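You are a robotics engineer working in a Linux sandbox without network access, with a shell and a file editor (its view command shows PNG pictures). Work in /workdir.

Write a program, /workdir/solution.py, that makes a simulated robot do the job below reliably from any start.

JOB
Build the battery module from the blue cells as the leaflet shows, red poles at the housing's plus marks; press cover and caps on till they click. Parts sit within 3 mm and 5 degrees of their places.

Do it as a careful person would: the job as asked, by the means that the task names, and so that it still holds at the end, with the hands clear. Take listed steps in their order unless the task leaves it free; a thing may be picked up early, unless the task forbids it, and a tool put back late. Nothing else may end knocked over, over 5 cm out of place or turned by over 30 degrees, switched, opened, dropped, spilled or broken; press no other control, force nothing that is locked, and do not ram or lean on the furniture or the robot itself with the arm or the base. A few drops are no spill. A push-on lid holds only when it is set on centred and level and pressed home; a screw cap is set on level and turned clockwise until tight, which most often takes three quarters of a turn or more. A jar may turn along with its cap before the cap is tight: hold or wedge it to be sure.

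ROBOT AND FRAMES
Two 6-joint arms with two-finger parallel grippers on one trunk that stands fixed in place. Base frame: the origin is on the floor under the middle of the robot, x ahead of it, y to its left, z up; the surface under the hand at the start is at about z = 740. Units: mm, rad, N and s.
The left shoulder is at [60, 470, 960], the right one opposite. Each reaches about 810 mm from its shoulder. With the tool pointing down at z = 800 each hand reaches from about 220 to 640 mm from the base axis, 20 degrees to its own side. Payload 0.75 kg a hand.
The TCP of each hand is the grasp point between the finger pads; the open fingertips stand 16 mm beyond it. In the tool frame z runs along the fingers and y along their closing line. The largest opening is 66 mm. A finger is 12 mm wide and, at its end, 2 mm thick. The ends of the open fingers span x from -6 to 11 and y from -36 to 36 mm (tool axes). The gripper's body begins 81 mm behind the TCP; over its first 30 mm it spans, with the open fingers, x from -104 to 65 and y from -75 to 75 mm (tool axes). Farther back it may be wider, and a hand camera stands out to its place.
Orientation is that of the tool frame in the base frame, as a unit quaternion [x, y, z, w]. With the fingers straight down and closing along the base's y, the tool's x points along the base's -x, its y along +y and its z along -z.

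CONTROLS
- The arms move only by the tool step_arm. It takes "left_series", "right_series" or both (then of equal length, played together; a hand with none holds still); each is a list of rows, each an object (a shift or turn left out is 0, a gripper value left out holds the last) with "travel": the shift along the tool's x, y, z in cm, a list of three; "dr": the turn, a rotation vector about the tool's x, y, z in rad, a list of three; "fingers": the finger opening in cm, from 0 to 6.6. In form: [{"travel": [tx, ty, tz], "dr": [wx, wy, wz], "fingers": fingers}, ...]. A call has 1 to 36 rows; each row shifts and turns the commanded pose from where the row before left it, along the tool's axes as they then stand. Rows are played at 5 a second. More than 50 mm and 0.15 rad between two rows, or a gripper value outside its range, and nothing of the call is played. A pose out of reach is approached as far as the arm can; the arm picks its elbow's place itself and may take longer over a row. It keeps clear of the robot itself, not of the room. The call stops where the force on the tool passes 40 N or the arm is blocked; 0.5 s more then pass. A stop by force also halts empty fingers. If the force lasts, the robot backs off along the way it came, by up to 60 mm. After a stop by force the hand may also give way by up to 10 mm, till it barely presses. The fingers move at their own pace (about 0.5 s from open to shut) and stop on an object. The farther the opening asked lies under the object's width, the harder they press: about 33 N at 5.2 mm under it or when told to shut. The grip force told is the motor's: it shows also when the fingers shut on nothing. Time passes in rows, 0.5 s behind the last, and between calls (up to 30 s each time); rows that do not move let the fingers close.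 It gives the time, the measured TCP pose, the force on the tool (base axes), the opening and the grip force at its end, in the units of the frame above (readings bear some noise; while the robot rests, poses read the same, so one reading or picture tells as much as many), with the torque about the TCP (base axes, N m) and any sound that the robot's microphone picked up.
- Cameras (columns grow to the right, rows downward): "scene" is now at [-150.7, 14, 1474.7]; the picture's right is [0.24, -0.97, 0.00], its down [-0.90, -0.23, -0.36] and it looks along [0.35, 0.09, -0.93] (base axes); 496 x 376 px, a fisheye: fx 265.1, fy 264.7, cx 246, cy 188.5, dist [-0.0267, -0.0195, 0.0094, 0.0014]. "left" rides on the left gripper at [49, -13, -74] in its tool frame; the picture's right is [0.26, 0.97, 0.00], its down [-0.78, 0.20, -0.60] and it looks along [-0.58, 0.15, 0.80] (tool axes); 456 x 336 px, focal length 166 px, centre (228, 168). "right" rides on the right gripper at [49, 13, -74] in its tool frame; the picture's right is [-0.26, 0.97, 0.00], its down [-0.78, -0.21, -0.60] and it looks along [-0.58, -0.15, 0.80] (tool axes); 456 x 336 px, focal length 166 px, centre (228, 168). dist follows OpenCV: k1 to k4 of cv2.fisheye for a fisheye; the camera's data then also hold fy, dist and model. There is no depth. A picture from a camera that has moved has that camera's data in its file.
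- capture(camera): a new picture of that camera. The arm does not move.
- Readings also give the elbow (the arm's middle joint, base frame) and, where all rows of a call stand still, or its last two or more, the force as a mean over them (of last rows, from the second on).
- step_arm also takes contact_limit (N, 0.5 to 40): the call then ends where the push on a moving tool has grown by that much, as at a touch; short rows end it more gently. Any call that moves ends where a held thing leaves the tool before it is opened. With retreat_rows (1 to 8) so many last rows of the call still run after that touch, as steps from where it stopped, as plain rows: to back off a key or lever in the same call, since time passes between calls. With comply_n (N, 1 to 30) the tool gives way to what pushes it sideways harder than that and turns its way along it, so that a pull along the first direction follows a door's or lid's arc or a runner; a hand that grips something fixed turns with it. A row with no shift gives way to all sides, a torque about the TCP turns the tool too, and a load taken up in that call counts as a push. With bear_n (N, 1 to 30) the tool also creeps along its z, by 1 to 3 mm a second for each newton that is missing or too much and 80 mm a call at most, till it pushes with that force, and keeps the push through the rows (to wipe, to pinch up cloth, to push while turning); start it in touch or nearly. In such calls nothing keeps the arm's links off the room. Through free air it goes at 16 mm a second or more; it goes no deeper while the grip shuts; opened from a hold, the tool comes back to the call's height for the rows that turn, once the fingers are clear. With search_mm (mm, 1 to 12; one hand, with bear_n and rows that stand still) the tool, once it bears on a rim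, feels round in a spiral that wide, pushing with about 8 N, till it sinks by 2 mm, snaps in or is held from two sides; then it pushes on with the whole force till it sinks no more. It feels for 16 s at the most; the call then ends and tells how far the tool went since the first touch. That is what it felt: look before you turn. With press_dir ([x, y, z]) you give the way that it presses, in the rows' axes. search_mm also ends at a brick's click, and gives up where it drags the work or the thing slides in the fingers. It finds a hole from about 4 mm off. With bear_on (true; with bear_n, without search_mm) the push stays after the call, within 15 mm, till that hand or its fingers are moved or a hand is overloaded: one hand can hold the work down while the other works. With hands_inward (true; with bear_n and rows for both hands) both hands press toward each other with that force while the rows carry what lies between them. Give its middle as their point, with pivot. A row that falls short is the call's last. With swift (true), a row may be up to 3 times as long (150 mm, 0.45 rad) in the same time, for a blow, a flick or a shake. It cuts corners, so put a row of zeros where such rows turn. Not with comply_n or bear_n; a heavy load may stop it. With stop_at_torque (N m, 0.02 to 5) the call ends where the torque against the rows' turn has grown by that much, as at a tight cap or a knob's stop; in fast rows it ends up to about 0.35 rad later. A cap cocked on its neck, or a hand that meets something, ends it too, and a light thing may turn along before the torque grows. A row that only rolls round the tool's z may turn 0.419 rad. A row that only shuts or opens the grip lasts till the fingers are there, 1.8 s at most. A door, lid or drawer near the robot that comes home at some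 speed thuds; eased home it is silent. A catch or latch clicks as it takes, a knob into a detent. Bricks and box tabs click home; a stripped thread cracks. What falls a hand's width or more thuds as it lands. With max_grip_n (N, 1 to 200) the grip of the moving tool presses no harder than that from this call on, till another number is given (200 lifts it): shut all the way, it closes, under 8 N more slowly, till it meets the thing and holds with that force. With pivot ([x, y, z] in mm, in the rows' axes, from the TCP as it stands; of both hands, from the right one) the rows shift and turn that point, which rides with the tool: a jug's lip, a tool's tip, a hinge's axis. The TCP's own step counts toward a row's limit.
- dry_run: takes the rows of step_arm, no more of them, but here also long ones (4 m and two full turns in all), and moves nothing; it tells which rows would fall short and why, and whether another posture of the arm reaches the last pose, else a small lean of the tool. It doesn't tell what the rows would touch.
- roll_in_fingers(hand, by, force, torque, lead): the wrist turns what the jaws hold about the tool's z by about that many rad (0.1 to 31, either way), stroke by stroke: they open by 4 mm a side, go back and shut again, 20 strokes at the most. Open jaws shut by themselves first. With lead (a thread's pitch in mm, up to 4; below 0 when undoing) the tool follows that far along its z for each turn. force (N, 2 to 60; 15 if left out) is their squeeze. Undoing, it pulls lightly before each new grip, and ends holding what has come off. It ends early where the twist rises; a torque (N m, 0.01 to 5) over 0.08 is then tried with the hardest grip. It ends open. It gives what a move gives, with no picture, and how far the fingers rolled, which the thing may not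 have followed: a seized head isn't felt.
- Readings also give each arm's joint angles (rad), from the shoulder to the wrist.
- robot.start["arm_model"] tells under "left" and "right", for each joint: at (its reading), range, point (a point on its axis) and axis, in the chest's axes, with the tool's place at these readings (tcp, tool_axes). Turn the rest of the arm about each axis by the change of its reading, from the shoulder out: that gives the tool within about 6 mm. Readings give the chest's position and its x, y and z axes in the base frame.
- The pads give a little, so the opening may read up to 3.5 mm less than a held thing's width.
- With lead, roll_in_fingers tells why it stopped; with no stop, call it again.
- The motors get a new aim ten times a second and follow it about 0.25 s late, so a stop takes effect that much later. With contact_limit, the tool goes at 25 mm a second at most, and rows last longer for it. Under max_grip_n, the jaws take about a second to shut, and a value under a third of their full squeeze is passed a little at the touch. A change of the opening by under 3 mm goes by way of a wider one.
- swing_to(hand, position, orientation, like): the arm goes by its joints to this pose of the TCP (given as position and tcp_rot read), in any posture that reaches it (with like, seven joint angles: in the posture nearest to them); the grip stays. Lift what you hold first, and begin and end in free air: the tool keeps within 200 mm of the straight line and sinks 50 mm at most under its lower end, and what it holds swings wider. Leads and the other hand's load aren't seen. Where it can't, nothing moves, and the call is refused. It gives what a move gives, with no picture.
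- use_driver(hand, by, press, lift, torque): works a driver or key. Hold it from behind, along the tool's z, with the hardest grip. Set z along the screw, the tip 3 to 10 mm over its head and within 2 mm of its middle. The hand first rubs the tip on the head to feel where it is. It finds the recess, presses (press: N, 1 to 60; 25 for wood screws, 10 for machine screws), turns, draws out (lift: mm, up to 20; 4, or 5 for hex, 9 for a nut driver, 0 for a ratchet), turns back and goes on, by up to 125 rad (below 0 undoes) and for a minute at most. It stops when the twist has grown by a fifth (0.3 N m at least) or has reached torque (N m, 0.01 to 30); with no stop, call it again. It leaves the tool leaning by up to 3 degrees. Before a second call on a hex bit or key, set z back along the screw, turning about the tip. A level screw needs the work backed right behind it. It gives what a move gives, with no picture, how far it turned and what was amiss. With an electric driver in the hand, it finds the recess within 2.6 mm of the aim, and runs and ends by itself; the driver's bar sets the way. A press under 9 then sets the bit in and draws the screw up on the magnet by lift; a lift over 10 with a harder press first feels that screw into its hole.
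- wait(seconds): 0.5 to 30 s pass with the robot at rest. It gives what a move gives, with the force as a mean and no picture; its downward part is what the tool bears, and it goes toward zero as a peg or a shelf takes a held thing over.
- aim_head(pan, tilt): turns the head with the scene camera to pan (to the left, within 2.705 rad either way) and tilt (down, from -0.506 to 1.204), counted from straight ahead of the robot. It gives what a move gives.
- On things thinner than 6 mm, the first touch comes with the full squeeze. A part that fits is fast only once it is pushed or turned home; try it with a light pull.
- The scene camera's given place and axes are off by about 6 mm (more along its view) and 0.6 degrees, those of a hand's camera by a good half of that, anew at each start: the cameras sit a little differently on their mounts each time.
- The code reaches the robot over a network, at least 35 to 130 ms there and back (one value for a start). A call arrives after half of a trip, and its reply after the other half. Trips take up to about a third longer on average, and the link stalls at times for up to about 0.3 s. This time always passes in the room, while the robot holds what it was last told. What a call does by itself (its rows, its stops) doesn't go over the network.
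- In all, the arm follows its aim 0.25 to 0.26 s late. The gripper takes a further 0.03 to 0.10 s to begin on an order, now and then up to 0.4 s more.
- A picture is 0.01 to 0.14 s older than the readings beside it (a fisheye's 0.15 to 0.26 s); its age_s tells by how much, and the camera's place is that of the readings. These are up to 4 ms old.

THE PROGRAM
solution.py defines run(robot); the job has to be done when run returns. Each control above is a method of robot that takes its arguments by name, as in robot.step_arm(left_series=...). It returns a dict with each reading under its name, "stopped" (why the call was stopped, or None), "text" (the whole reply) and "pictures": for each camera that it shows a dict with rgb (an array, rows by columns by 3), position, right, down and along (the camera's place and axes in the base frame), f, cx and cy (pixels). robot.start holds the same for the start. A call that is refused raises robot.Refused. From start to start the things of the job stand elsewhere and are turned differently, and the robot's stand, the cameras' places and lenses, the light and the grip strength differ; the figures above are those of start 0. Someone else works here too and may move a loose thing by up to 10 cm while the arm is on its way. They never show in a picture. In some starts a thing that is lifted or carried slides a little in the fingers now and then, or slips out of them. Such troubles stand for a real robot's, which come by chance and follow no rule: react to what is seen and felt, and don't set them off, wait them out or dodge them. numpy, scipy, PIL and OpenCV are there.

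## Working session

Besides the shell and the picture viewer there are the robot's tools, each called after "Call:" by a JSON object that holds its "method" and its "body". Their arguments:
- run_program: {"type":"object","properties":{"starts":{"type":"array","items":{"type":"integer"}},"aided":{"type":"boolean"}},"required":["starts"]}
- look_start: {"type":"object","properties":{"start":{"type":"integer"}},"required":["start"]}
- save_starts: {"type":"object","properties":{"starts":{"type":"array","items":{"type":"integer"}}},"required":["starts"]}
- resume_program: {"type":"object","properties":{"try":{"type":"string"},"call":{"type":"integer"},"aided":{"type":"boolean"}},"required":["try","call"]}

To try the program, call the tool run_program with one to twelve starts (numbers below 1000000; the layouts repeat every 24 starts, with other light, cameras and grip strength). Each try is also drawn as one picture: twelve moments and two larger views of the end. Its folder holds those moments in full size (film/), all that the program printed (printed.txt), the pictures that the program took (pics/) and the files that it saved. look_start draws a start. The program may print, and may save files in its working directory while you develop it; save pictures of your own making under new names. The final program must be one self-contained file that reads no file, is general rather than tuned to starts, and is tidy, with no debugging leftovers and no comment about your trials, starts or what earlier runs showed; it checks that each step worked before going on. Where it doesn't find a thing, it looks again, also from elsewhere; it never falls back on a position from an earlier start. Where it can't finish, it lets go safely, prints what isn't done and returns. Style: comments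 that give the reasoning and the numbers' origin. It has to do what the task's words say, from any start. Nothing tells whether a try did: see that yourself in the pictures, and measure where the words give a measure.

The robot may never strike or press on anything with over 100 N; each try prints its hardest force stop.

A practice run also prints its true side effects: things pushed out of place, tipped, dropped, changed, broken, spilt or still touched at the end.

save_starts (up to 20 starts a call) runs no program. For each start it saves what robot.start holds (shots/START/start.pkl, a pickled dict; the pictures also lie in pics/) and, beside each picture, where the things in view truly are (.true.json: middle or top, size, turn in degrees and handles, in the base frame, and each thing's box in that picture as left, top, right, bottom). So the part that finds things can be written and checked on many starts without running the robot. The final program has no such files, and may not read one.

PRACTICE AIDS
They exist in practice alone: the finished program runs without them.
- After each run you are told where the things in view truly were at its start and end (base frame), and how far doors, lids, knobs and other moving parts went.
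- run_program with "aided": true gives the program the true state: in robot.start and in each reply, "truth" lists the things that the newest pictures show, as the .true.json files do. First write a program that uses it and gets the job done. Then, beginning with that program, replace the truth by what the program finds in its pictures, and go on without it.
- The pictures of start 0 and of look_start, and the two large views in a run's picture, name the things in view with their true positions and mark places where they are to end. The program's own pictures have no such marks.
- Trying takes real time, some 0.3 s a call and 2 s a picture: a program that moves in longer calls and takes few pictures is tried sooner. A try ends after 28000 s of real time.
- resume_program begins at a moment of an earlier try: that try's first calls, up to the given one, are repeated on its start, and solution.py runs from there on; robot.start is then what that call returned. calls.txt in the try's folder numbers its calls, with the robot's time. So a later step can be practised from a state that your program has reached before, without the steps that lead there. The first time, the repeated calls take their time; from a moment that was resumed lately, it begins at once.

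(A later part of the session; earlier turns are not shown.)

```bash
cd /workdir; sed -n 1,270p src/d_world.py
```

```text
# ---------------------------------------------------------------------------------------------------- what is known where

MOUNTS = {side: shift((48.6, -sign * 12.85, -73.8)) @ turn(Z, sign * 165.165 * DEG) @ turn(Y, 36.63 * DEG)
          @ turn(Z, -np.pi / 2) for side, sign in zip(SIDES, (1, -1))}      # the hand cameras as the task gives them

# An arm's 24 errors: the zero of each joint, the place of its base, a lasting twist of the tool, and a drifting one for
# whatever changes with posture and load. Their sizes were measured by comparing readings with pictures.
DRIFT = spread(0.7, 0.15)
ARM_DOUBT = np.r_[np.array([1.2, 0.6, 0.6, 3, 3, 4]) * DEG, spread((5, 5, 2.5), 0.35), spread((1, 1, 2), 0.35), DRIFT]
CAMERA_DOUBT = {"left": ARM_DOUBT, "right": ARM_DOUBT, "scene": spread((5, 5, 9), 0.6)}
CAMERA_SLOTS = {"left": np.arange(24), "right": np.arange(24, 48), "scene": np.arange(48, 54)}
MOST_THINGS = 24

# How the work station is furnished, seen from the housing (x, y, degrees). The pictures refine these places.
NEIGHBOURS = ((TRAY, -305, -20, 0), (RACK, 300, 95, 0), (BIN, 440, 360, 2), (CLIPBOARD, -520, 360, 86))


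@dataclass(eq=False)
class Thing:
    kind: Kind
    pose: np.ndarray            # in the base frame; while held, in the tool's
    slots: np.ndarray           # its rows in the filter
    hand: str = None
    built_in: bool = False

    @property
    def middle(self):
        return apply(self.pose, self.kind.shape.middle[None])[0]


class Relief:
    """The height of everything on the table, on a 1 mm grid."""
    CORNER, SIZE = np.array([100, -800]), np.array([900, 1600])
    RADII = np.array([0, 2, 4, 8, 16, 32], np.uint8)

    def __init__(self, things):
        self.heights = np.zeros(self.SIZE, np.uint8)
        # The robot keeps its hands off its own beam (x < 190, 105 mm high) and shoulders, as dry_run shows.
        self.heights[:90] = 105
        self.heights[:50, 230:430] = self.heights[:50, 1170:1370] = 255
        for thing in things:
            shape = thing.kind.shape
            for corners, planes in zip(shape.solids, shape.planes):
                self.add_solid(apply(thing.pose, corners), planes @ inv(thing.pose))
        self.widened = None

    def add_solid(self, corners, planes):
        low = np.clip(np.floor(corners[:, :2].min(0)).astype(int) - self.CORNER, 0, self.SIZE - 1)
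        high = np.clip(np.ceil(corners[:, :2].max(0)).astype(int) - self.CORNER + 1, low + 1, self.SIZE)
        patch = self.heights[low[0]:high[0], low[1]:high[1]]
        mask = np.zeros_like(patch)
        outline = cv2.convexHull(np.round(corners[:, :2] - self.CORNER - low)[:, ::-1].astype(np.int32))
        cv2.fillConvexPoly(mask, outline, 1)
        x, y = np.ogrid[low[0]:high[0], low[1]:high[1]]
        top = np.full(patch.shape, corners[:, 2].max())
        for a, b, c, d in planes[planes[:, 2] > 0.25]:
            top = np.minimum(top, -(a * (x + self.CORNER[0]) + b * (y + self.CORNER[1]) + d) / c)
        np.maximum(patch, np.clip(top - TABLE + 0.5, 0, 255).astype(np.uint8) * mask, out=patch)

    def cells(self, points):
        index = np.clip(points[..., :2] + (0.5 - self.CORNER), 0, self.SIZE - 1).astype(int)
        return index[..., 0], index[..., 1]

    def height(self, points):
        return TABLE + self.heights[self.cells(points)]

    def around(self, points):
        """The greatest height within each of RADII."""
        if self.widened is None:
            self.widened = np.stack([cv2.dilate(self.heights, cv2.getStructuringElement(
                cv2.MORPH_ELLIPSE if radius < 10 else cv2.MORPH_RECT, (2 * radius + 1,) * 2))
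                for radius in self.RADII.tolist()], -1)
        return self.widened[self.cells(points)]

    def clearance(self, points):
        """About how far each point is from anything, up to 32 mm; below 0 inside."""
        above = (points[..., 2:] - TABLE).astype(np.float32) - self.around(points)
        return np.minimum(above, self.RADII).max(-1)


class World:
    """The things on the table and the errors of arms and cameras, with their joint covariance."""

    def __init__(self):
        self.things, self.mat = [], None
        self.mishaps = []       # tool poses at which something went wrong
        self.mounts = dict(MOUNTS)
        self.errors = {camera: np.zeros(len(slots)) for camera, slots in CAMERA_SLOTS.items()}
        self.seen_at = {side: np.zeros(6) for side in SIDES}
        self.covariance = np.zeros((54 + 6 * MOST_THINGS,) * 2)
        self.rng = np.random.default_rng(0)
        self.doubt_cameras()

    # ---- bookkeeping

    def reset(self, slots, doubt):
        self.covariance[slots], self.covariance[:, slots] = 0, 0
        self.covariance[slots, slots] = doubt ** 2

    def doubt_cameras(self, share=1):
        for camera, slots in CAMERA_SLOTS.items():
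            self.reset(slots, CAMERA_DOUBT[camera] * (share if camera in SIDES else 1))

    def doubt(self, thing, doubt, afresh=True):
        """Sets or widens the uncertainty of a thing; doubt is about its middle, in the axes its pose is given in."""
        if afresh:
            self.reset(thing.slots, np.zeros(6))
        carry = adjoint(inv(thing.pose) @ shift(thing.middle)) * doubt
        self.covariance[np.ix_(thing.slots, thing.slots)] += carry @ carry.T

    def doubt_loose(self, thing):
        """The uncertainty of a thing just found. One that lies flat on the mat has its height and tilt from the mat."""
        flat = (thing.kind in FIXTURES or thing.kind not in (CELL, CARRIER) and thing.pose[2, 2] > 0.99999
                and abs(thing.pose[2, 3] - TABLE) < 0.1)
        self.doubt(thing, spread((6, 6, 0.2), (0.1, 0.1, 6)) if flat else spread(4, 5))

    def add(self, kind, pose):
        taken = {thing.slots[0] for thing in self.things}
        first = next(slot for slot in range(54, len(self.covariance), 6) if slot not in taken)
        thing = Thing(kind, pose, np.arange(first, first + 6))
        self.things.append(thing)
        self.doubt_loose(thing)
        return thing

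    def tie(self, thing, base, pose, doubt):
        """An update of the filter from knowing that a thing rests on another one at about this pose."""
        rows = np.zeros((6, len(self.covariance)))
        rows[:, thing.slots], rows[:, base.slots] = np.eye(6), -adjoint(inv(thing.pose) @ base.pose)
        gain = self.covariance @ rows.T @ np.linalg.inv(rows @ self.covariance @ rows.T + np.diag(doubt ** 2))
        self.covariance -= gain @ rows @ self.covariance
        self.correct(gain @ untwist(inv(thing.pose) @ pose))

    def correct(self, change):
        for camera, slots in CAMERA_SLOTS.items():
            self.errors[camera] = self.errors[camera] + change[slots]
        for thing in self.things:
            thing.pose = thing.pose @ twist(change[thing.slots])

    def saved(self):
        return deepcopy(([thing.pose for thing in self.things], self.errors, self.seen_at, self.covariance))

    def restore(self, saved):
        poses, self.errors, self.seen_at, self.covariance = deepcopy(saved)
        for thing, pose in zip(self.things, poses):
            thing.pose = pose

    @property
    def housing(self):
        return self.things[0]

    def all_of(self, kind):
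        return [thing for thing in self.things if thing.kind is kind]

    def relief(self, *without):
        return Relief([thing for thing in self.things if not thing.hand and thing not in without])

    # ---- the arms as they truly are

    def ends(self, side):
        errors = self.errors[side]
        return shift(SHOULDER[side]) @ twist(errors[6:12]), twist(errors[12:18] + errors[18:])

    def tool(self, side, joints):
        base, tip = self.ends(side)
        return base @ chain(joints + self.errors[side][:6])[-1] @ tip

    def joints(self, side, tool):
        """What the joints have to read for the tool truly to be at these poses."""
        base, tip = self.ends(side)
        joints = solve_joints(inv(base) @ tool @ inv(tip)) - self.errors[side][:6]
        return (joints + np.pi) % (2 * np.pi) - np.pi

    def place_camera(self, picture):
        """Updates the picture's pose. Returns how its errors move the camera, as twists in the camera's axes."""
        side = picture.camera
        if side == "scene":
            picture.pose = picture.told @ twist(self.errors[side])
            return np.eye(6)
        tool = self.tool(side, picture.joints)
        picture.pose = tool @ self.mounts[side]
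        return adjoint(inv(self.mounts[side])) @ np.c_[
            jacobian(picture.joints + self.errors[side][:6]), adjoint(inv(tool) @ self.ends(side)[0]), np.eye(6), np.eye(6)]

    # ---- fitting to pictures

    def seen_from(self, picture, thing):
        return inv(self.mounts[thing.hand] if thing.hand else picture.pose) @ thing.pose

    def scene(self, picture, things=None):
        """The things, the mat and the camera's own fingers, posed as the camera sees them."""
        scene = [(thing.kind.shape, self.seen_from(picture, thing))
                 for thing in (self.things if things is None else things)]
        scene.append((self.mat, inv(picture.pose)))
        return scene + (self.fingers(picture) if picture.camera in SIDES else [])

    def fingers(self, picture):
        return [(shape, inv(self.mounts[picture.camera]) @ shift(sign * picture.gap / 2 * Y))
                for shape, sign in zip(FINGERS, both(1))]

    def backdrop(self, picture, without=None, around=None):
        return Backdrop(picture, self.scene(picture, [thing for thing in self.things if thing is not without]), around)

    def fit_mount(self, pictures):
        """Finds where a hand camera sits from the outline of its fingers: a grid search, then an edge fit."""
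        mount = self.mounts[pictures[0].camera] = self.mounts[pictures[0].camera].copy()

        def blades(views):
            for picture in views:
                scene = self.fingers(picture)
                for index, (_, pose) in enumerate(scene):
                    points, across, paints = picture.outline(scene, index)
                    tip = (paints[0] != paints[1]) & (points[:, 2] > -15)
                    yield picture, pose, (points[tip], across[tip], paints[:, tip])

        # The fingers have creases that look like their outline, but the mat never shows inside of them.
        past = cv2.GaussianBlur(np.max([picture.fits[MAT] for picture in pictures], 0), (0, 0), 1.2).astype(np.float32)
        offsets, contrast = grid(np.arange(-10, 11), np.arange(-10, 11), np.arange(-14, 15, 2)), 0
        for picture, pose, (points, across, paints) in blades(pictures[:1]):
            outward = 2 * across * np.where(paints[0] == FINGER, 1, -1)[:, None]
            pixels = picture.project(apply(pose, points) - (offsets @ mount[:3, :3])[:, None])
            outer, inner = (cv2.remap(past, (pixels + step).astype(np.float32), None, cv2.INTER_LINEAR)
                            for step in (outward, -outward))
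            contrast = contrast + (outer - inner).sum(1)
        mount[:3, 3] += offsets[contrast.argmax()]
        for reach in (3, 2, 2):
            equations = [picture.edge_equations(pose, outline, reach) for picture, pose, outline in blades(pictures)]
            mount[:3, 3] -= np.linalg.solve(sum(e[0] for e in equations)[:3, :3], sum(e[1] for e in equations)[:3])

    def aim_roughly(self, picture, covariance):
        """The twist of the camera, drawn from its covariance, under which the known things' paints fit best."""
        rays = picture.rays(grid(np.arange(1, picture.size[0], 3), np.arange(1, picture.size[1], 3)))
        depth, paint, _ = cast(self.scene(picture), rays)
        paints = paint.reshape(-1, len(range(1, picture.size[1], 3))).astype(np.uint8)
        fingers = cv2.resize((paints.T == FINGER).astype(np.float32), tuple(picture.size))
        border = cv2.morphologyEx(np.where(np.isin(paints, (UNKNOWN, FINGER)), MAT, paints), cv2.MORPH_GRADIENT,
                                  np.ones((5, 5))).ravel() > 0
        chosen = self.rng.permutation(np.flatnonzero(border & ~np.isin(paint, (UNKNOWN, FINGER))))[:900]
        if len(chosen) < 100:
            return np.zeros(6)
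        points, paint = rays[chosen] * depth[chosen, None], paint[chosen]
        best, root = np.zeros((1, 6)), np.linalg.cholesky(covariance)
        for count, scale, blur in ((2500, 1.4, 4), (600, 0.4, 3), (600, 0.25, 2), (400, 0.12, 1), (400, 0.06, 1)):
            soft = np.array([cv2.GaussianBlur(fit * (1 - fingers) + 140 * fingers, (0, 0), blur) for fit in picture.fits])
            steps = np.r_[best, np.resize(best, (count, 6)) + scale * self.rng.normal(size=(count, 6)) @ root.T]
            pixels = picture.project(apply(inv(twist(steps)).astype(np.float32), points.astype(np.float32)))
            column, row = np.moveaxis(np.clip(pixels + 0.5, 0, picture.size - 1).astype(int), -1, 0)
            score = np.where(picture.inside(pixels), soft[paint, row, column], 140).mean(1)
            best = steps[np.argsort(0.1 * (np.linalg.solve(root, steps.T) ** 2).sum(0) - score)[:12]]
        return best[0]

    def drift(self, picture):
        """The drifting error fades into a new one as the joints move, over about 1 rad."""
        side = picture.camera
        kept = 0.98 * np.exp(-np.linalg.norm(picture.joints - self.seen_at[side]))
        slots, self.seen_at[side] = CAMERA_SLOTS[side][18:], picture.joints
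        self.errors[side][18:] *= kept
        self.covariance[slots] *= kept
        self.covariance[:, slots] *= kept
        self.covariance[slots, slots] += (1 - kept ** 2) * DRIFT ** 2

    def observe(self, picture, without=()):
        """One update of the filter: the edges of all known things are drawn onto those of the picture.

        Returns for each thing in view the share of its edges that the picture bears out.
        """
        camera, own = picture.camera, CAMERA_SLOTS[picture.camera]
        if camera in SIDES:
            self.drift(picture)
```

```bash
cd /workdir; sed -n 271,520p src/d_world.py
```

```text
        things = [thing for thing in self.things if thing not in without]
        errors, poses = self.errors[camera], [thing.pose for thing in things]
        change, prior = np.zeros(len(self.covariance)), self.covariance
        moves = self.place_camera(picture)
        vague = moves @ prior[np.ix_(own, own)] @ moves.T
        if camera in SIDES and np.sqrt(np.trace(vague[3:, 3:])) > 0.8 * DEG:
            change[own] = prior[np.ix_(own, own)] @ moves.T @ np.linalg.solve(vague, self.aim_roughly(picture, vague))
        # Neighbouring edge points err alike, and the shapes are not exact: no single picture pins a thing down better
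        # than to 0.15 mm and 0.15 degrees.
        floor = np.diag(spread(0.15, 0.15) ** -2)
        for turn_number, reach in enumerate((5, 4, 3, 2, 2)):
            self.errors[camera] = errors + change[own]
            for thing, pose in zip(things, poses):
                thing.pose = pose @ twist(change[thing.slots])
            moves = self.place_camera(picture)
            scene = self.scene(picture, things)
            if turn_number in (0, 2):
                outlines = [picture.outline(scene, index) for index in range(len(things))]
            weight, pull, agreement = np.zeros_like(prior), np.zeros_like(change), {}
            for thing, (_, pose), outline in zip(things, scene, outlines):
                if len(outline[0]) < 8:
                    continue
                matrix, vector, agreement[thing] = picture.edge_equations(pose, outline, reach)
                if reach < 4 and agreement[thing] < 0.25:
                    continue
                soften = floor @ np.linalg.inv(floor + matrix)
                rows = np.zeros((6, len(prior)))
                rows[:, thing.slots] = np.eye(6)
                if not thing.hand:
                    rows[:, own] = -adjoint(inv(pose)) @ moves
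                weight += rows.T @ soften @ matrix @ rows
                pull += rows.T @ soften @ vector
            posterior = np.linalg.solve(np.eye(len(prior)) + prior @ weight, prior)
            change = posterior @ (pull + weight @ change)
        self.covariance = (posterior + posterior.T) / 2
        self.errors[camera] = errors
        for thing, pose in zip(things, poses):
            thing.pose = pose
        self.correct(change)
        self.place_camera(picture)
        return agreement

    # ---- finding things

    def find_mat(self, picture):
        """Outlines the mat in a scene picture."""
        places = grid(np.arange(100, 1000, 4), np.arange(-800, 800, 4), [TABLE])
        pixels = picture.project(apply(inv(picture.pose), places))
        bare = ((picture.fit(MAT, pixels) > 0.5) & picture.inside(pixels)).reshape(225, 400).astype(np.uint8)
        wide = cv2.morphologyEx(bare, cv2.MORPH_OPEN, np.ones((5, 5))).ravel() > 0
        if wide.sum() < 5000:
            raise Setback("the mat is not in view")
        outline = cv2.approxPolyDP(cv2.convexHull(places[wide, :2].astype(np.float32)), 8, True)[:, 0]
        self.mat = Shape([(np.array([(x, y, z) for x, y in outline for z in (TABLE - 5, TABLE - 0.3)]), MAT)])

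    def on_mat(self, points, border=0):
        sides = self.mat.planes[0][np.abs(self.mat.planes[0][:, 2]) < 0.5]
        return (points[..., :2] @ sides[:, :2].T + sides[:, 3] < -border).all(-1)

    def best_pose(self, kind, backdrops, place, rests, support):
        """Tries a kind of thing near a place, lying in each given way. Returns the pose, its gain and its area."""
        shape, count = kind.shape, 240
        jitter = np.r_[np.ones(2) * (3 + 0.2 * shape.radius), 0]
        found = []
        for rest in rests:
            seeds = kind.resting(rest, (*place[:2], support) + jitter * self.rng.normal(size=(count, 3)),
                                 np.linspace(0, 2 * np.pi, count))
            found.append(climb(shape, backdrops, seeds, np.r_[0.6 * jitter, 0, 0, 12 * DEG], self.rng,
                               10 if len(rests) == 1 else 6))
        return max(found, key=lambda result: result[1])

    def polish(self, kind, backdrops, pose, gain, area):
        """Lets a part tilt and rise as well, and tries the poses that look almost the same. Returns the best."""
        shape = kind.shape
        if not kind.lookalikes:
            free = climb(shape, backdrops, pose[None].repeat(4, 0), spread(3, 10), self.rng)
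            return free[0] if free[1] > gain + 0.25 * area else pose
        pose = climb(shape, backdrops, pose[None].repeat(12, 0), spread(5, 9), self.rng)[0]
        poses = [climb(shape, backdrops, (pose @ change)[None].repeat(3, 0), spread(2, 3), self.rng, 5)[0]
                 for change in kind.lookalikes]
        return max(poses, key=lambda pose: sum(backdrop.exact_score(kind, pose)[0] for backdrop in backdrops))

    def find(self, kind, backdrops, near=None, unusual=False):
        """Looks in the pictures for one more thing of a kind, and adds it to the world and the backdrops.

        Places are ranked by how much of the kind's paint all pictures show there; the best few are tried in full.
        """
        relief = self.relief()
        xs, ys = np.arange(180, 790, 4), np.arange(-660, 680, 4)
        if near is not None:
            xs, ys = (np.arange(c - near[1], c + near[1], 3) for c in near[0][:2])
        places = grid(xs, ys, [0])
        support = relief.height(places) if kind in SMALL else np.full(len(places), TABLE)
        size = min(kind.shape.radius / 4, 16) / (xs[1] - xs[0])
        votes = []
        for level in {CELL: (14, 50), HOUSING: (30,)}.get(kind, (np.clip(kind.shape.middle[2], 4, 12),)):
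            places[:, 2] = support + level
            gains = weights = 0
            for backdrop in backdrops:
                gain, density = backdrop.gain(apply(backdrop.view, places).astype(np.float32), kind.paint)
                gains, weights = gains + np.maximum(gain, -0.3) * np.sqrt(density), weights + np.sqrt(density)
            vote = (gains / (weights + 0.3 + 0.03 * len(backdrops))).reshape(len(xs), len(ys))
            # Paint that goes on beyond the size of the part belongs to something else.
            votes.append(cv2.GaussianBlur(vote, (0, 0), size) - cv2.GaussianBlur(vote, (0, 0), 4 * size).clip(0))
        possible = self.on_mat(places, -10)
        if kind in SMALL:       # the next work station's things begin about 600 mm from the housing
            possible &= np.abs(places[:, 1] - self.housing.middle[1]) < 560
        if kind in SMALL and near is None:      # the housing's marks and clamps would pass for small parts
            possible &= (np.abs(apply(inv(self.housing.pose), places)[:, :2]) > (135, 50)).any(1)
        votes = np.where(possible, np.max(votes, 0).ravel(), -1)
        best, reach = None, 0.7 * kind.shape.radius + 8
        for _ in range(5):
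            place = places[votes.argmax()]
            if votes.max() < -0.12:
                break
            votes[np.linalg.norm(places - place, axis=1) < reach] = -1
            sights = np.array([backdrop.gain(apply(backdrop.view, place + 10 * Z[None]), kind.paint)[1][0]
                               for backdrop in backdrops])
            views = [backdrops[index] for index in np.argsort(-sights)[:6] if sights[index] > 0]
            if not views:
                continue
            floor = relief.height(place + grid(*[(-4, 0, 4)] * 2, [0])).min() if kind in SMALL else TABLE
            found = self.best_pose(kind, views, place, kind.rests if unusual else kind.rests[:kind.usual], floor)
            pose = found[0] if kind in FIXTURES else self.polish(kind, views, *found)
            gain, area, forfeit = sum(backdrop.exact_score(kind, pose) for backdrop in views)
            quality = (gain - 2 * forfeit) / (area + 20 + 6 * len(backdrops))
            if best is None or quality > best[0]:
                best = quality, pose
            if quality > (0.5 if kind.count > 1 else 0.75):
                break
        if best is None or best[0] < 0.1:
            return None
        thing = self.add(kind, best[1])
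        for backdrop in backdrops:
            backdrop.draw([(kind.shape, backdrop.view @ thing.pose)])
        return thing

    def presence(self, thing, pictures):
        """How well the pictures bear out that the thing is where it is believed to be, from -1 to 1."""
        shape, gain, area = thing.kind.shape, 0, 20
        for picture in pictures:
            pose = picture.pose @ self.seen_from(picture, thing)
            backdrop = self.backdrop(picture, thing, (apply(pose, shape.middle[None])[0], shape.radius))
            gain, area = backdrop.exact_score(thing.kind, pose)[:2] + (gain, area)
        return gain / area

    def reacquire(self, thing, picture, steps):
        """Moves a thing to a pose nearby where its paints fit much better, and returns whether there is one."""
        kind, pose = thing.kind, picture.pose @ self.seen_from(picture, thing)
        backdrop = self.backdrop(picture, thing, (apply(pose, kind.shape.middle[None])[0], kind.shape.radius + 4 * steps[0]))
        found = climb(kind.shape, [backdrop], pose[None].repeat(8, 0), steps, self.rng, 8)[0]
        before, area, _ = backdrop.exact_score(kind, pose)
        guesses = [found @ change for change in kind.lookalikes] or [found]
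        gains = [backdrop.exact_score(kind, guess)[0] for guess in guesses]
        if max(gains) < before + 0.15 * area + 20:
            return False
        thing.pose = thing.pose @ inv(pose) @ guesses[np.argmax(gains)]
        self.doubt(thing, spread(3, 5))
        return True

    def measure(self, part, picture):
        """Fits a part, and all else in view, to a close picture. Returns whether the part is there.

        Edges pull a part in only from about 3 mm away, so poses that its paints suggest are tried as well. The best fit
        is judged mostly by the edges, since silver on the white carrier hardly shows by its paint.
        """
        for thing in self.things:
            if thing.kind in PARTS:     # any part may have been nudged a little
                self.doubt(thing, spread((0.1, 0.1, 0.02), (0.03, 0.03, 0.1)), afresh=False)
        self.doubt(part, spread(1, 1.5), afresh=False)
        start = self.saved()
        best = 0.5, start
        for steps in (None, spread(4, 7), spread(9, 20)):
            self.restore(start)
            self.place_camera(picture)
            if steps is None or self.reacquire(part, picture, steps):
                score = self.observe(picture).get(part, 0) + 0.5 * np.clip(self.presence(part, [picture]), 0, 1)
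                if score > best[0]:
                    best = score + 0.05, self.saved()
            if steps is not None and best[0] > 0.9:
                break
        self.restore(best[1])
        self.place_camera(picture)
        return best[1] is not start

    def find_station(self, picture):
        """Finds mat and housing in a scene picture, then the fixtures that stand round the housing."""
        self.find_mat(picture)
        backdrop = self.backdrop(picture)
        housing = self.find(HOUSING, [backdrop])
        if not housing:
            raise Setback("the housing is not in view")
        if housing.pose[0, 1] < 0:      # its marks are too small to tell from here; they face the worker's side
            housing.pose = housing.pose @ turn(Z, np.pi)
        for _ in range(3):
            housing.pose = climb(HOUSING.shape, [self.backdrop(picture, housing)], housing.pose[None].repeat(12, 0),
                                 spread((8, 8, 0), (0, 0, 5)), self.rng)[0]
        self.observe(picture)
        for kind, x, y, yaw in NEIGHBOURS:
            self.add(kind, housing.pose @ shift((x, y, -6)) @ turn(Z, yaw * DEG))
        doubt = spread((45, 45, 0), (0, 0, 10))
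        seeds = housing.pose @ shift((20, 290, -6)) @ twist(doubt * self.rng.normal(size=(400, 6)))
        self.add(LEAFLET, climb(LEAFLET.shape, [self.backdrop(picture)], seeds, doubt / 2, self.rng)[0])
        self.observe(picture)

    def find_parts(self, pictures, kinds, **how):
        """Looks in the pictures for all parts of these kinds that are still missing."""
        for picture in pictures:
            self.place_camera(picture)
        backdrops = [self.backdrop(picture) for picture in pictures]
        for kind in kinds:
            while self.missing(kind) and self.find(kind, backdrops, **how):
                pass

    def missing(self, kind):
        return len(self.all_of(kind)) < kind.count

    def weed_out(self, things, pictures):
        """Forgets those of the things that the pictures don't bear out."""
        for picture in pictures:
            self.place_camera(picture)
        for thing in things:
            if thing.kind in PARTS and self.presence(thing, pictures) < 0.4:
                self.things.remove(thing)

    def take_stock(self, pictures):
        """From a first round of pictures: the cameras' mounts, the arms' errors and the parts.

        The large parts sharpen the cameras' poses, which in turn brings out the small ones.
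        """
        for side in SIDES:
            self.fit_mount([picture for picture in pictures if picture.camera == side])
        for kinds in ((CELL, CARRIER, COVER), PARTS, ()):
            for picture in pictures:
                self.observe(picture)
            self.weed_out(self.things.copy(), pictures)
            if not kinds:
                break
            self.find_parts(pictures, kinds)
            # The same pictures are about to be used again; what they told before must not count twice.
            self.doubt_cameras(1 / 3)
            for thing in self.things:
                self.doubt_loose(thing)
```

```bash
cd /workdir; cat src/e_plans.py src/f_arms.py
```

```text
# ------------------------------------------------------------------------------------------------------------- planning

TIP = np.array([3.5, 0, 16.3])      # midway between the fingertips, in the tool's axes
HOVER = 45.0                        # a grasp is looked at from this far above, and a part is lifted as far
HOPELESS = 100.0                    # costs from here on mean that it can't be done
STOP_COST = 3.0                     # what putting a part down on the way is worth avoiding
LAST_RESORT = 25.0                  # the cost of putting it down anywhere, in the hope that it then lies better

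BODY = np.vstack([grid(both(17), np.linspace(-75, 75, 13), (-73, -98)),          # the bar that the fingers slide on
                  grid((45, 63), both(24), (-79, -100)),                         # the two cameras
                  grid((-45, -72, -95, -118), both(22), (-92, -137)),
                  disc(0, 0, 36, (-135, -170, -200, -235), 6)])                 # the wrist


def hand_points(*gaps):
    """Points on the outside of the hand with the fingers at these gaps; the fingers taper toward their tips."""
    back, across, outer, sign, gap = grid((0, 4, 8, 13, 19, 26, 34, 44, 56, 70), (-1, 0, 1), (0, 1), both(1), gaps).T
    thickness = np.where(outer, np.minimum(2.5 + 0.44 * back, 24), 0.1 * back)
    fingers = np.c_[TIP[0] + across * np.minimum(5.5 + 0.38 * back, 29), sign * (gap / 2 + thickness), TIP[2] - back]
    return np.vstack([fingers, BODY]).astype(np.float32)


@dataclass(eq=False)
class Grasps:
    """Grasps of one width. Rough ones hold a part well enough to move it on the mat, but not to build it in."""
    poses: np.ndarray           # of the tool, in the part's axes
    costs: np.ndarray
    width: float
    opening: float
    rough: bool = False

    def only(self, chosen):
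        return replace(self, poses=self.poses[chosen], costs=self.costs[chosen])


def pinches(tips, yaws, leans, width, opening, cost=0.0, rolls=(0,), rough=False):
    """Grasps with the fingertips at given points of the part, the hand leaning about the closing line.

    A leaning or rolled hand dips one corner of its fingertips, so it is set higher by as much. The more it leans, the
    farther it reaches past the point, or it would hold a small part by the very edge of its pads.
    """
    index, yaw, lean, roll = grid(range(len(tips)), yaws, np.union1d(leans, np.negative(leans)), rolls).T
    tips = np.array(tips, float)[index.astype(int)]
    tips[:, 2] += 5 * np.abs(np.sin(lean * DEG)) + width / 2 * np.abs(np.sin(roll * DEG))
    poses = (shift(tips) @ turn(Z, yaw * DEG) @ shift(np.outer(-4 * np.sin(lean * DEG), X)) @ turn(X, roll * DEG)
             @ turn(Y, lean * DEG) @ DOWN @ shift(-TIP))
    return Grasps(poses, cost + (lean / 40) ** 2 + (tips[:, 0] / 50) ** 2 + (roll / 12) ** 2, width, opening, rough)


LEANS = (0, 12, 22, 30, 38, 45, 55, 65)
OVERTURNED = (135, 145, 160, 180)
SKEW = np.add.outer((0, 180), (-14, -7, 0, 7, 14)).ravel()
STRAP_GRASPS = [pinches([(0, 0, 1.5)], (0, 180), LEANS, 12.8, 22), pinches([(0, 0, 3.5)], (90, 270), LEANS, 8.6, 15, 0.7)]
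CAP_GRASPS = [pinches([(0, 0, 6)], range(0, 360, 20), LEANS[::2], 15.5, 26)]
GRASPS = {CELL: [pinches([(0, 0, 71)], (0, 180), LEANS + (75,), 56, 66),
                 pinches([(-5, 0, 79), (5, 0, 79)], (0, 180), LEANS, 56, 66, 1.5),
                 pinches([(0, 0, 71)], (90, 270), LEANS[:6], 25, 36, 0.5),
                 pinches(grid([0], [0], (25, 45, 65)), SKEW, range(0, 180, 10), 57, 66, 3, (-14, -7, 0, 7, 14), True)],
          CARRIER: [pinches(grid((-60, -30, 0, 30, 60), [0], [0.8]), (0, 180), LEANS[:4], 58.4, 66),
                    pinches(grid(range(-90, 91, 15), [0], [0.8]), SKEW, LEANS[:6], 59, 66, 3, rough=True),
                    pinches(grid(range(-60, 61, 30), [0], [5]), SKEW, OVERTURNED, 59, 66, rough=True)],
          COVER: [pinches(grid((-50, -25, 0, 25, 50), [0], [4]), (0, 180), LEANS[:5], 58.2, 66),
                  pinches(grid(range(-60, 61, 15), [0], [4]), SKEW, LEANS[:6], 59, 66, 3, (-7, 0, 7), True),
                  pinches(grid(range(-60, 61, 30), [0], [9]), SKEW, OVERTURNED, 59, 66, rough=True)],
          COPPER_STRAP: STRAP_GRASPS, SILVER_STRAP: STRAP_GRASPS, RED_CAP: CAP_GRASPS, BLACK_CAP: CAP_GRASPS}
FROM_ANY_SIDE = pinches([(0, 0, 3.3)], range(0, 360, 8), range(0, 61, 4), 15, 25, 3, (-27, -20, -10, 0, 10, 20, 27), True)


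def grasps_of(part):
    """Those of its kind. A small part can also be pinched roughly, however it lies, wherever the fingers pass it."""
    if part.kind not in SMALL:
        return GRASPS[part.kind]
    tools = shift((*part.middle[:2], apply(part.pose, part.kind.shape.corners)[:, 2].min())) @ FROM_ANY_SIDE.poses
    fingertips = apply(tools, hand_points(FROM_ANY_SIDE.opening)[:48])
    passing = (TABLE + Relief([part]).around(fingertips)[..., 1] < fingertips[..., 2] + 1).all(1)
    return GRASPS[part.kind] + [replace(FROM_ANY_SIDE, poses=inv(part.pose) @ tools).only(passing)]


def effort(world, relief, side, grasps, poses, lift=HOVER):
    """The cost of holding a part by each grasp (rows) at each pose (columns), with room to rise from there."""
    tools = (poses @ grasps.poses[:, None]).reshape(-1, 4, 4)
    hard = np.maximum(strain(world.joints(side, tools)), strain(world.joints(side, shift(lift * Z) @ tools)))
    hard += 10 * ramp(np.abs(tools[:, 2, 1]), 0.4, 1)       # one finger much above the other can't pass the part
    points = hand_points(grasps.width, grasps.opening)
    back = TIP[2] - points[:, 2]                            # farther back the points are sparser and less well known
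    needed, wanted = 0.06 * back - 1, 5 + 0.15 * back
    worst, mean = np.ones((2, len(tools)))
    reached = np.flatnonzero(hard < 1.3)
    for batch in np.array_split(reached, len(reached) // 1000 + 1):
        room = relief.clearance(apply(tools[batch].astype(np.float32), points))
        tight = np.clip((wanted - room) / (wanted - needed), 0, 2)
        worst[batch], mean[batch] = tight.max(1), (tight ** 2).mean(1)
    beyond = np.maximum(hard, worst)
    costs = 2 * hard ** 2 + 8 * worst ** 6 + 10 * mean + HOPELESS * beyond * (beyond >= 1)
    for mishap in world.mishaps:        # within about 30 mm and 40 degrees of one, something else is tried first
        costs += 5 * ramp(np.linalg.norm((tools - mishap)[:, :3] * (30, 30, 30, 1), axis=(1, 2)), 40, 15)
    return costs.reshape(len(grasps.poses), len(poses)) + grasps.costs[:, None] / 2


def free_places(world, relief, kind, count, tilt=0):
    """Random poses, tilted by up to so many degrees, in which a part could be put down with 8 mm to spare all round."""
    rests = np.array([kind.rests[k] for k in ((0, 0, 1, 2) if kind is CELL else (0,))] * count)[:count]
    random, middle = world.rng.uniform, world.housing.middle[1]
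    yaws, spins = random(0, 2 * np.pi, (2, count))
    places = random((200, middle - 450, TABLE), (650, middle + 450, TABLE), (count, 3))
    poses = kind.resting(turn(X, random(0, tilt * DEG, count)) @ turn(Z, spins) @ rests, places, yaws)
    spots = apply(poses, kind.shape.spots[::6])
    return poses[(world.on_mat(spots, 12) & (relief.around(spots)[..., 3] == 0)).all(1)]


@dataclass
class Leg:
    """One pick and one place: in the module (home), at a stop on the mat, or else wherever there is room."""
    cost: float
    part: Thing
    side: str
    grasp: Grasps
    home: bool
    stop: np.ndarray = None


def plan(world, part, goals, lift, later=None, stops=(1500, 6000)):
    """The first leg of the cheapest way to bring a part to one of the goals, trying so many stops on the mat.

    With later, the relief as it will be when the part's turn comes, the leg only takes it to a better place to wait.
    """
    relief, holds, picks = world.relief(part), [], []
    spots = apply(part.pose, part.kind.shape.spots)
    buried = 30 * np.mean(relief.height(spots) > spots[:, 2].max() + 1)
    for grasps in grasps_of(part):
        for side in SIDES:
            costs = effort(world, relief, side, grasps, part.pose[None])[:, 0] + buried
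            best = np.argsort(costs)[:8 if grasps.rough else None]      # of the many rough grasps, a few will do
            holds, picks = holds + [(side, grasps.only(best))], np.r_[picks, costs[best]]
    rows = [(side, grasps.only([k])) for side, grasps in holds for k in range(len(grasps.poses))]

    def table(relief, poses, rise=HOVER):
        return np.vstack([effort(world, relief, side, grasps, poses, rise) for side, grasps in holds])

    home = table(relief, goals, lift).min(1) + [HOPELESS * grasp.rough for _, grasp in rows]
    onward, via = np.full(len(rows), HOPELESS) if later else np.minimum(home, LAST_RESORT), [None] * len(rows)
    for count, enough in zip(stops, (STOP_COST + 4, LAST_RESORT)):
        if (picks + onward).min() < enough:
            break
        places = free_places(world, later or relief, part.kind, count)
        at_stop = table(later or relief, places)
        for _ in range(3):
            through = at_stop + (at_stop + np.minimum(home, onward)[:, None]).min(0) + STOP_COST
            for row in np.flatnonzero(through.min(1, initial=np.inf) < onward):
                onward[row], via[row] = through[row].min(), places[through[row].argmin()]
    row = (picks + onward).argmin()
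    return Leg(picks[row] + onward[row], part, *rows[row], onward[row] == home[row], via[row])


def route(world, side, start, end, points):
    """Joint angles from one posture to another. Both ends are raised until the points on the tool pass freely."""
    relief = world.relief()

    def raised(joints):
        """The tool straight above, leaning outward as far as the arm's reach demands."""
        tool = world.tool(side, joints)
        axis = unit(np.cross(tool[:3, 3] - SHOULDER[side], Z))
        postures = [joints]
        for height in (40, 80, 130, 190):
            options = world.joints(side, shift(tool[:3, 3] + height * Z) @ turn(axis, np.arange(0, 50, 4) * DEG)
                                   @ frame(tool[:3, :3]))
            usable = (strain(options) < 0.9) & (np.abs(options - postures[-1]).max(1) < 1.2)
            if usable.any():
                postures.append(options[usable.argmax()])
        return postures

    def through(postures):
        return np.vstack([postures[0]] + [np.linspace(a, b, int(np.abs(b - a).max() / 0.04) + 2)[1:]
                                          for a, b in zip(postures, postures[1:])])

    def cost(path):
        room = relief.clearance(apply(world.tool(side, path).astype(np.float32), points)).min(1)
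        return 0.02 * len(path) + (ramp(room, 30, 0) ** 2).sum() + 20 * (room < 0).sum()

    up, down = raised(start), raised(end)
    return min((through(up[:a + 1] + down[b::-1]) for a in range(len(up)) for b in range(len(down))), key=cost)


# ----------------------------------------------------------------------------------------------------------------- arms
# A joint comes to rest off its command: by SAG for each N m of weight, and short by its friction. Both were fitted to
# readings, with these masses (link, place, kg), and are added to the rows in advance.

MASSES = ((1, 0.7 * UPPER_ARM, 0.79), (2, 105 * Z, 0.32), (3, -45 * Z, 0.41), (4, 40 * Z, 0.115), (5, (-10, 0, 95), 0.65))
SAG = np.array([0, 2.8, 2.6, 15, 9.5, 0]) / 1000
FRICTION = np.array([4.7, 4.4, 5.3, 1, 1, 4.6]) / 1000
LOAD_FRICTION = np.array([0, 1.1, 0.45, 2.5, 1.5, 0]) / 1000
SCATTER = spread(0.8, 0.13)         # every call's aim is off by about this, anew each time
UNSURE = spread(10, 1.5)            # how well the command is known after the robot has changed it by itself
BRISK, GENTLE, CREEP = 30.0, 14.0, 4.0      # mm a row; 300 mm count as 1 rad


def torques(joints, load):
    frames, total = chain(joints), np.zeros(joints.shape)
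    for last, place, mass in MASSES + ((5, HAND * Z, load),):
        centre = apply(frames[last], np.array([place], float))[..., 0, :]
        for joint in range(last + 1):
            moment = np.cross(centre - frames[joint][..., :3, 3], -9.81e-3 * mass * Z)
            total[..., joint] += (frames[joint][..., :3, :3] @ AXES[joint] * moment).sum(-1)
    return total


def eased(length):
    """Stations along a way of so many full rows, with a soft start and a softer end."""
    for count in range(1, 99):
        speeds = np.minimum(1, np.minimum(np.arange(1, count + 1) / 2.5, np.arange(count, 0, -1) / 4))
        if speeds.sum() >= length:
            return np.cumsum(speeds) * length / speeds.sum()


def row_lengths(joints):
    """The tool's steps from each posture to the next, and their sizes in mm."""
    tools = chain(joints)[-1]
    steps = untwist(inv(tools[:-1]) @ tools[1:])
    return steps, np.maximum(np.linalg.norm(steps[:, :3], axis=1), 300 * np.linalg.norm(steps[:, 3:], axis=1))


class Arm:
    """Moves one arm in true poses: the world's estimate of its errors and its sag and friction are allowed for.

    Rows only add to the robot's command, which can't be read. So the command (aim, as joint angles) and the strength of
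    the friction are estimated by a small Kalman filter from where free moves end.
    """

    def __init__(self, robot, world, side):
        self.robot, self.world, self.side = robot, world, side
        self.reply, self.palette = robot.start, Palette()
        self.held, self.sounds = None, ""
        self.friction, self.covariance = 1.0, np.diag([0] * 6 + [0.15 ** 2])
        self.aim, self.ways = self.command(self.joints, 0), np.zeros(6)
        self.doubt_aim(spread(2, 0.4))

    @property
    def joints(self):
        return read_joints(self.reply, self.side)

    @property
    def tool(self):
        return self.world.tool(self.side, self.joints)

    @property
    def gap(self):
        return self.reply[self.side + "_finger_gap"]

    # ---- the command

    def yielding(self, joints, push=0):
        """The sag and the friction of each joint, in rad, while the tool pushes down with so many N."""
        weight = torques(joints, (self.held.kind.mass if self.held else 0) - push / 9.81)
        return SAG * weight, FRICTION + LOAD_FRICTION * np.abs(weight)

    def command(self, joints, ways, push=0):
        """What to command for the joints to arrive at these angles, each coming from the given way (-1 to 1)."""
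        sag, friction = self.yielding(joints, push)
        return joints - sag + ways * self.friction * friction

    def doubt_aim(self, doubt):
        carry = adjoint(chain(self.aim)[-1]) * doubt
        self.covariance[:6, :6] += carry @ carry.T

    def learn(self, miss, moved):
        """One update of the filter after a free move. Returns whether the miss can be put down to the command."""
        to_joints = np.linalg.inv(jacobian(self.aim))
        rows = np.c_[to_joints @ adjoint(inv(chain(self.aim)[-1])), -self.ways * self.yielding(self.joints)[1]]
        # A joint that hardly moved may stick anywhere within its friction, and so tells nothing.
        noise = np.where((np.abs(self.ways) > 0.99) & (np.abs(moved) > 0.01), 0.0015, 0.02)
        total = rows @ self.covariance @ rows.T + (to_joints * SCATTER ** 2) @ to_joints.T + np.diag(noise ** 2)
        if miss @ np.linalg.solve(total, miss) > 60:
            self.doubt_aim(UNSURE)
            return False
        gain = self.covariance @ rows.T @ np.linalg.inv(total)
        change = gain @ miss
        self.aim, self.friction = self.aim + rows[:, :6] @ change[:6], self.friction + change[6]
        self.covariance = self.covariance - gain @ rows @ self.covariance
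        self.doubt_aim(spread(0.08, 0.01))
        return True

    def call(self, rows, **options):
        try:
            self.reply = self.robot.step_arm(**{self.side + "_series": rows}, **options)
        except self.robot.Refused as refusal:
            raise Setback(f"a move was refused: {refusal}") from refusal
        self.sounds += str(self.reply.get("heard", ""))
        if self.reply["stopped"] or options:
            self.aim = self.command(self.joints, 0, options.get("bear_n", 0))
            self.doubt_aim(UNSURE)
        return self.reply["stopped"]

    def send(self, aims, opening=None):
        """Plays a series of commands, split up where a row would be too long. Returns why it was stopped, if it was."""
        aims = np.vstack([self.aim, aims])
        while (long := np.flatnonzero(row_lengths(aims)[1] > 42)).size:
            aims = np.insert(aims, long + 1, (aims[long] + aims[long + 1]) / 2, 0)
        steps = row_lengths(aims)[0]
        for first in range(0, len(steps), 35):
            rows = [{"travel": (step[:3] / 10).tolist(), "dr": step[3:].tolist()} for step in steps[first:first + 35]]
            if opening is not None:
                rows[0]["fingers"] = opening / 10
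            if stopped := self.call(rows + [{}]):
                return stopped
            self.aim = aims[first + len(rows)]
        return None

    def play(self, path, pace, opening=None):
        """Follows joint angles. Returns why it was stopped, if it was."""
        path = np.vstack([self.joints, path])
        marks = np.r_[0, np.cumsum(row_lengths(path)[1] / pace + 1e-9)]
        calls = int(marks[-1] / 30) + 1
        for number in range(calls):
            stations = number * marks[-1] / calls + eased(marks[-1] / calls)
            targets = np.array([np.interp(stations, marks, angles) for angles in path.T]).T
            # A joint that has less than 1.5 mrad to go is left in the middle of its friction, where it stays put.
            ways = [np.zeros(6)]
            for change in np.diff(targets, axis=0, prepend=self.joints[None]):
                ways.append(np.clip(ways[-1] + change / 0.0015, -1, 1))
            self.ways = ways[-1]
            if stopped := self.send(self.command(targets, np.array(ways[1:])), opening):
                return stopped
        return None

    # ---- moves

    def line(self, *poses):
        """Joint angles that take the tool straight from each pose to the next."""
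        shares = np.arange(1, 13) / 12
        return np.vstack([self.world.joints(self.side, start @ twist(np.outer(shares, untwist(inv(start) @ end))))
                          for start, end in zip((self.tool,) + poses, poses)])

    def off(self, pose, points):
        """How far points that ride on the tool are from where this pose of it would have them."""
        return apply(self.tool, points) - apply(pose, points)

    def move(self, path, pace=GENTLE, opening=None):
        """A move through free air."""
        def missed():
            return np.abs(self.off(self.world.tool(self.side, path[-1]), TIP[None])).max()

        start = self.joints
        stopped = self.play(path, pace, opening)
        if not stopped and self.learn(self.joints - path[-1], self.joints - start) and missed() > 6:
            stopped = self.play(path[-1:], GENTLE)
        if stopped or missed() > 9:
            raise Setback(stopped or f"something is in the way of the {self.side} hand")

    def travel(self, pose, opening=None):
        points = hand_points(self.gap, self.gap if opening is None else opening)
        if self.held:
            points = np.vstack([points, apply(self.held.pose, self.held.kind.shape.spots[::4])])
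        path = route(self.world, self.side, self.joints, self.world.joints(self.side, pose), points)
        self.move(path[1:], BRISK, opening)

    def rise(self, height):
        self.move(self.line(shift(height * Z) @ self.tool))

    def lower(self, pose, height, pace):
        """Comes straight down onto a pose from that height, having made up for any sideways error above it.

        The arm gives by about 1 mm for each N, so a touch on the way is gentle.
        """
        if stopped := self.play(self.line(shift(height * Z) @ pose, pose), pace):
            raise Setback(stopped)

    def press(self, force):
        """Pushes straight down and eases off again, by commanding the sag that such a force would cause."""
        pushes = force * np.r_[np.linspace(0.1, 1, 8), 1, 1, np.linspace(0.8, 0, 5)]
        if stopped := self.send([self.command(self.joints, self.ways * (push > 0), push) for push in pushes]):
            raise Setback(stopped)

    def feel_for_hole(self):
        self.call([{}], bear_n=8, search_mm=4, press_dir=(-self.tool[2, :3]).tolist())

    def grip(self, opening):
        self.call([{"fingers": opening / 10}, {}])

    def capture(self):
        reply = self.robot.capture(camera=self.side)
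        self.sounds += str(reply.get("heard", ""))
        picture = Picture(self.side, reply["pictures"][self.side], self.palette, self.reply)
        self.world.place_camera(picture)
        return picture
```

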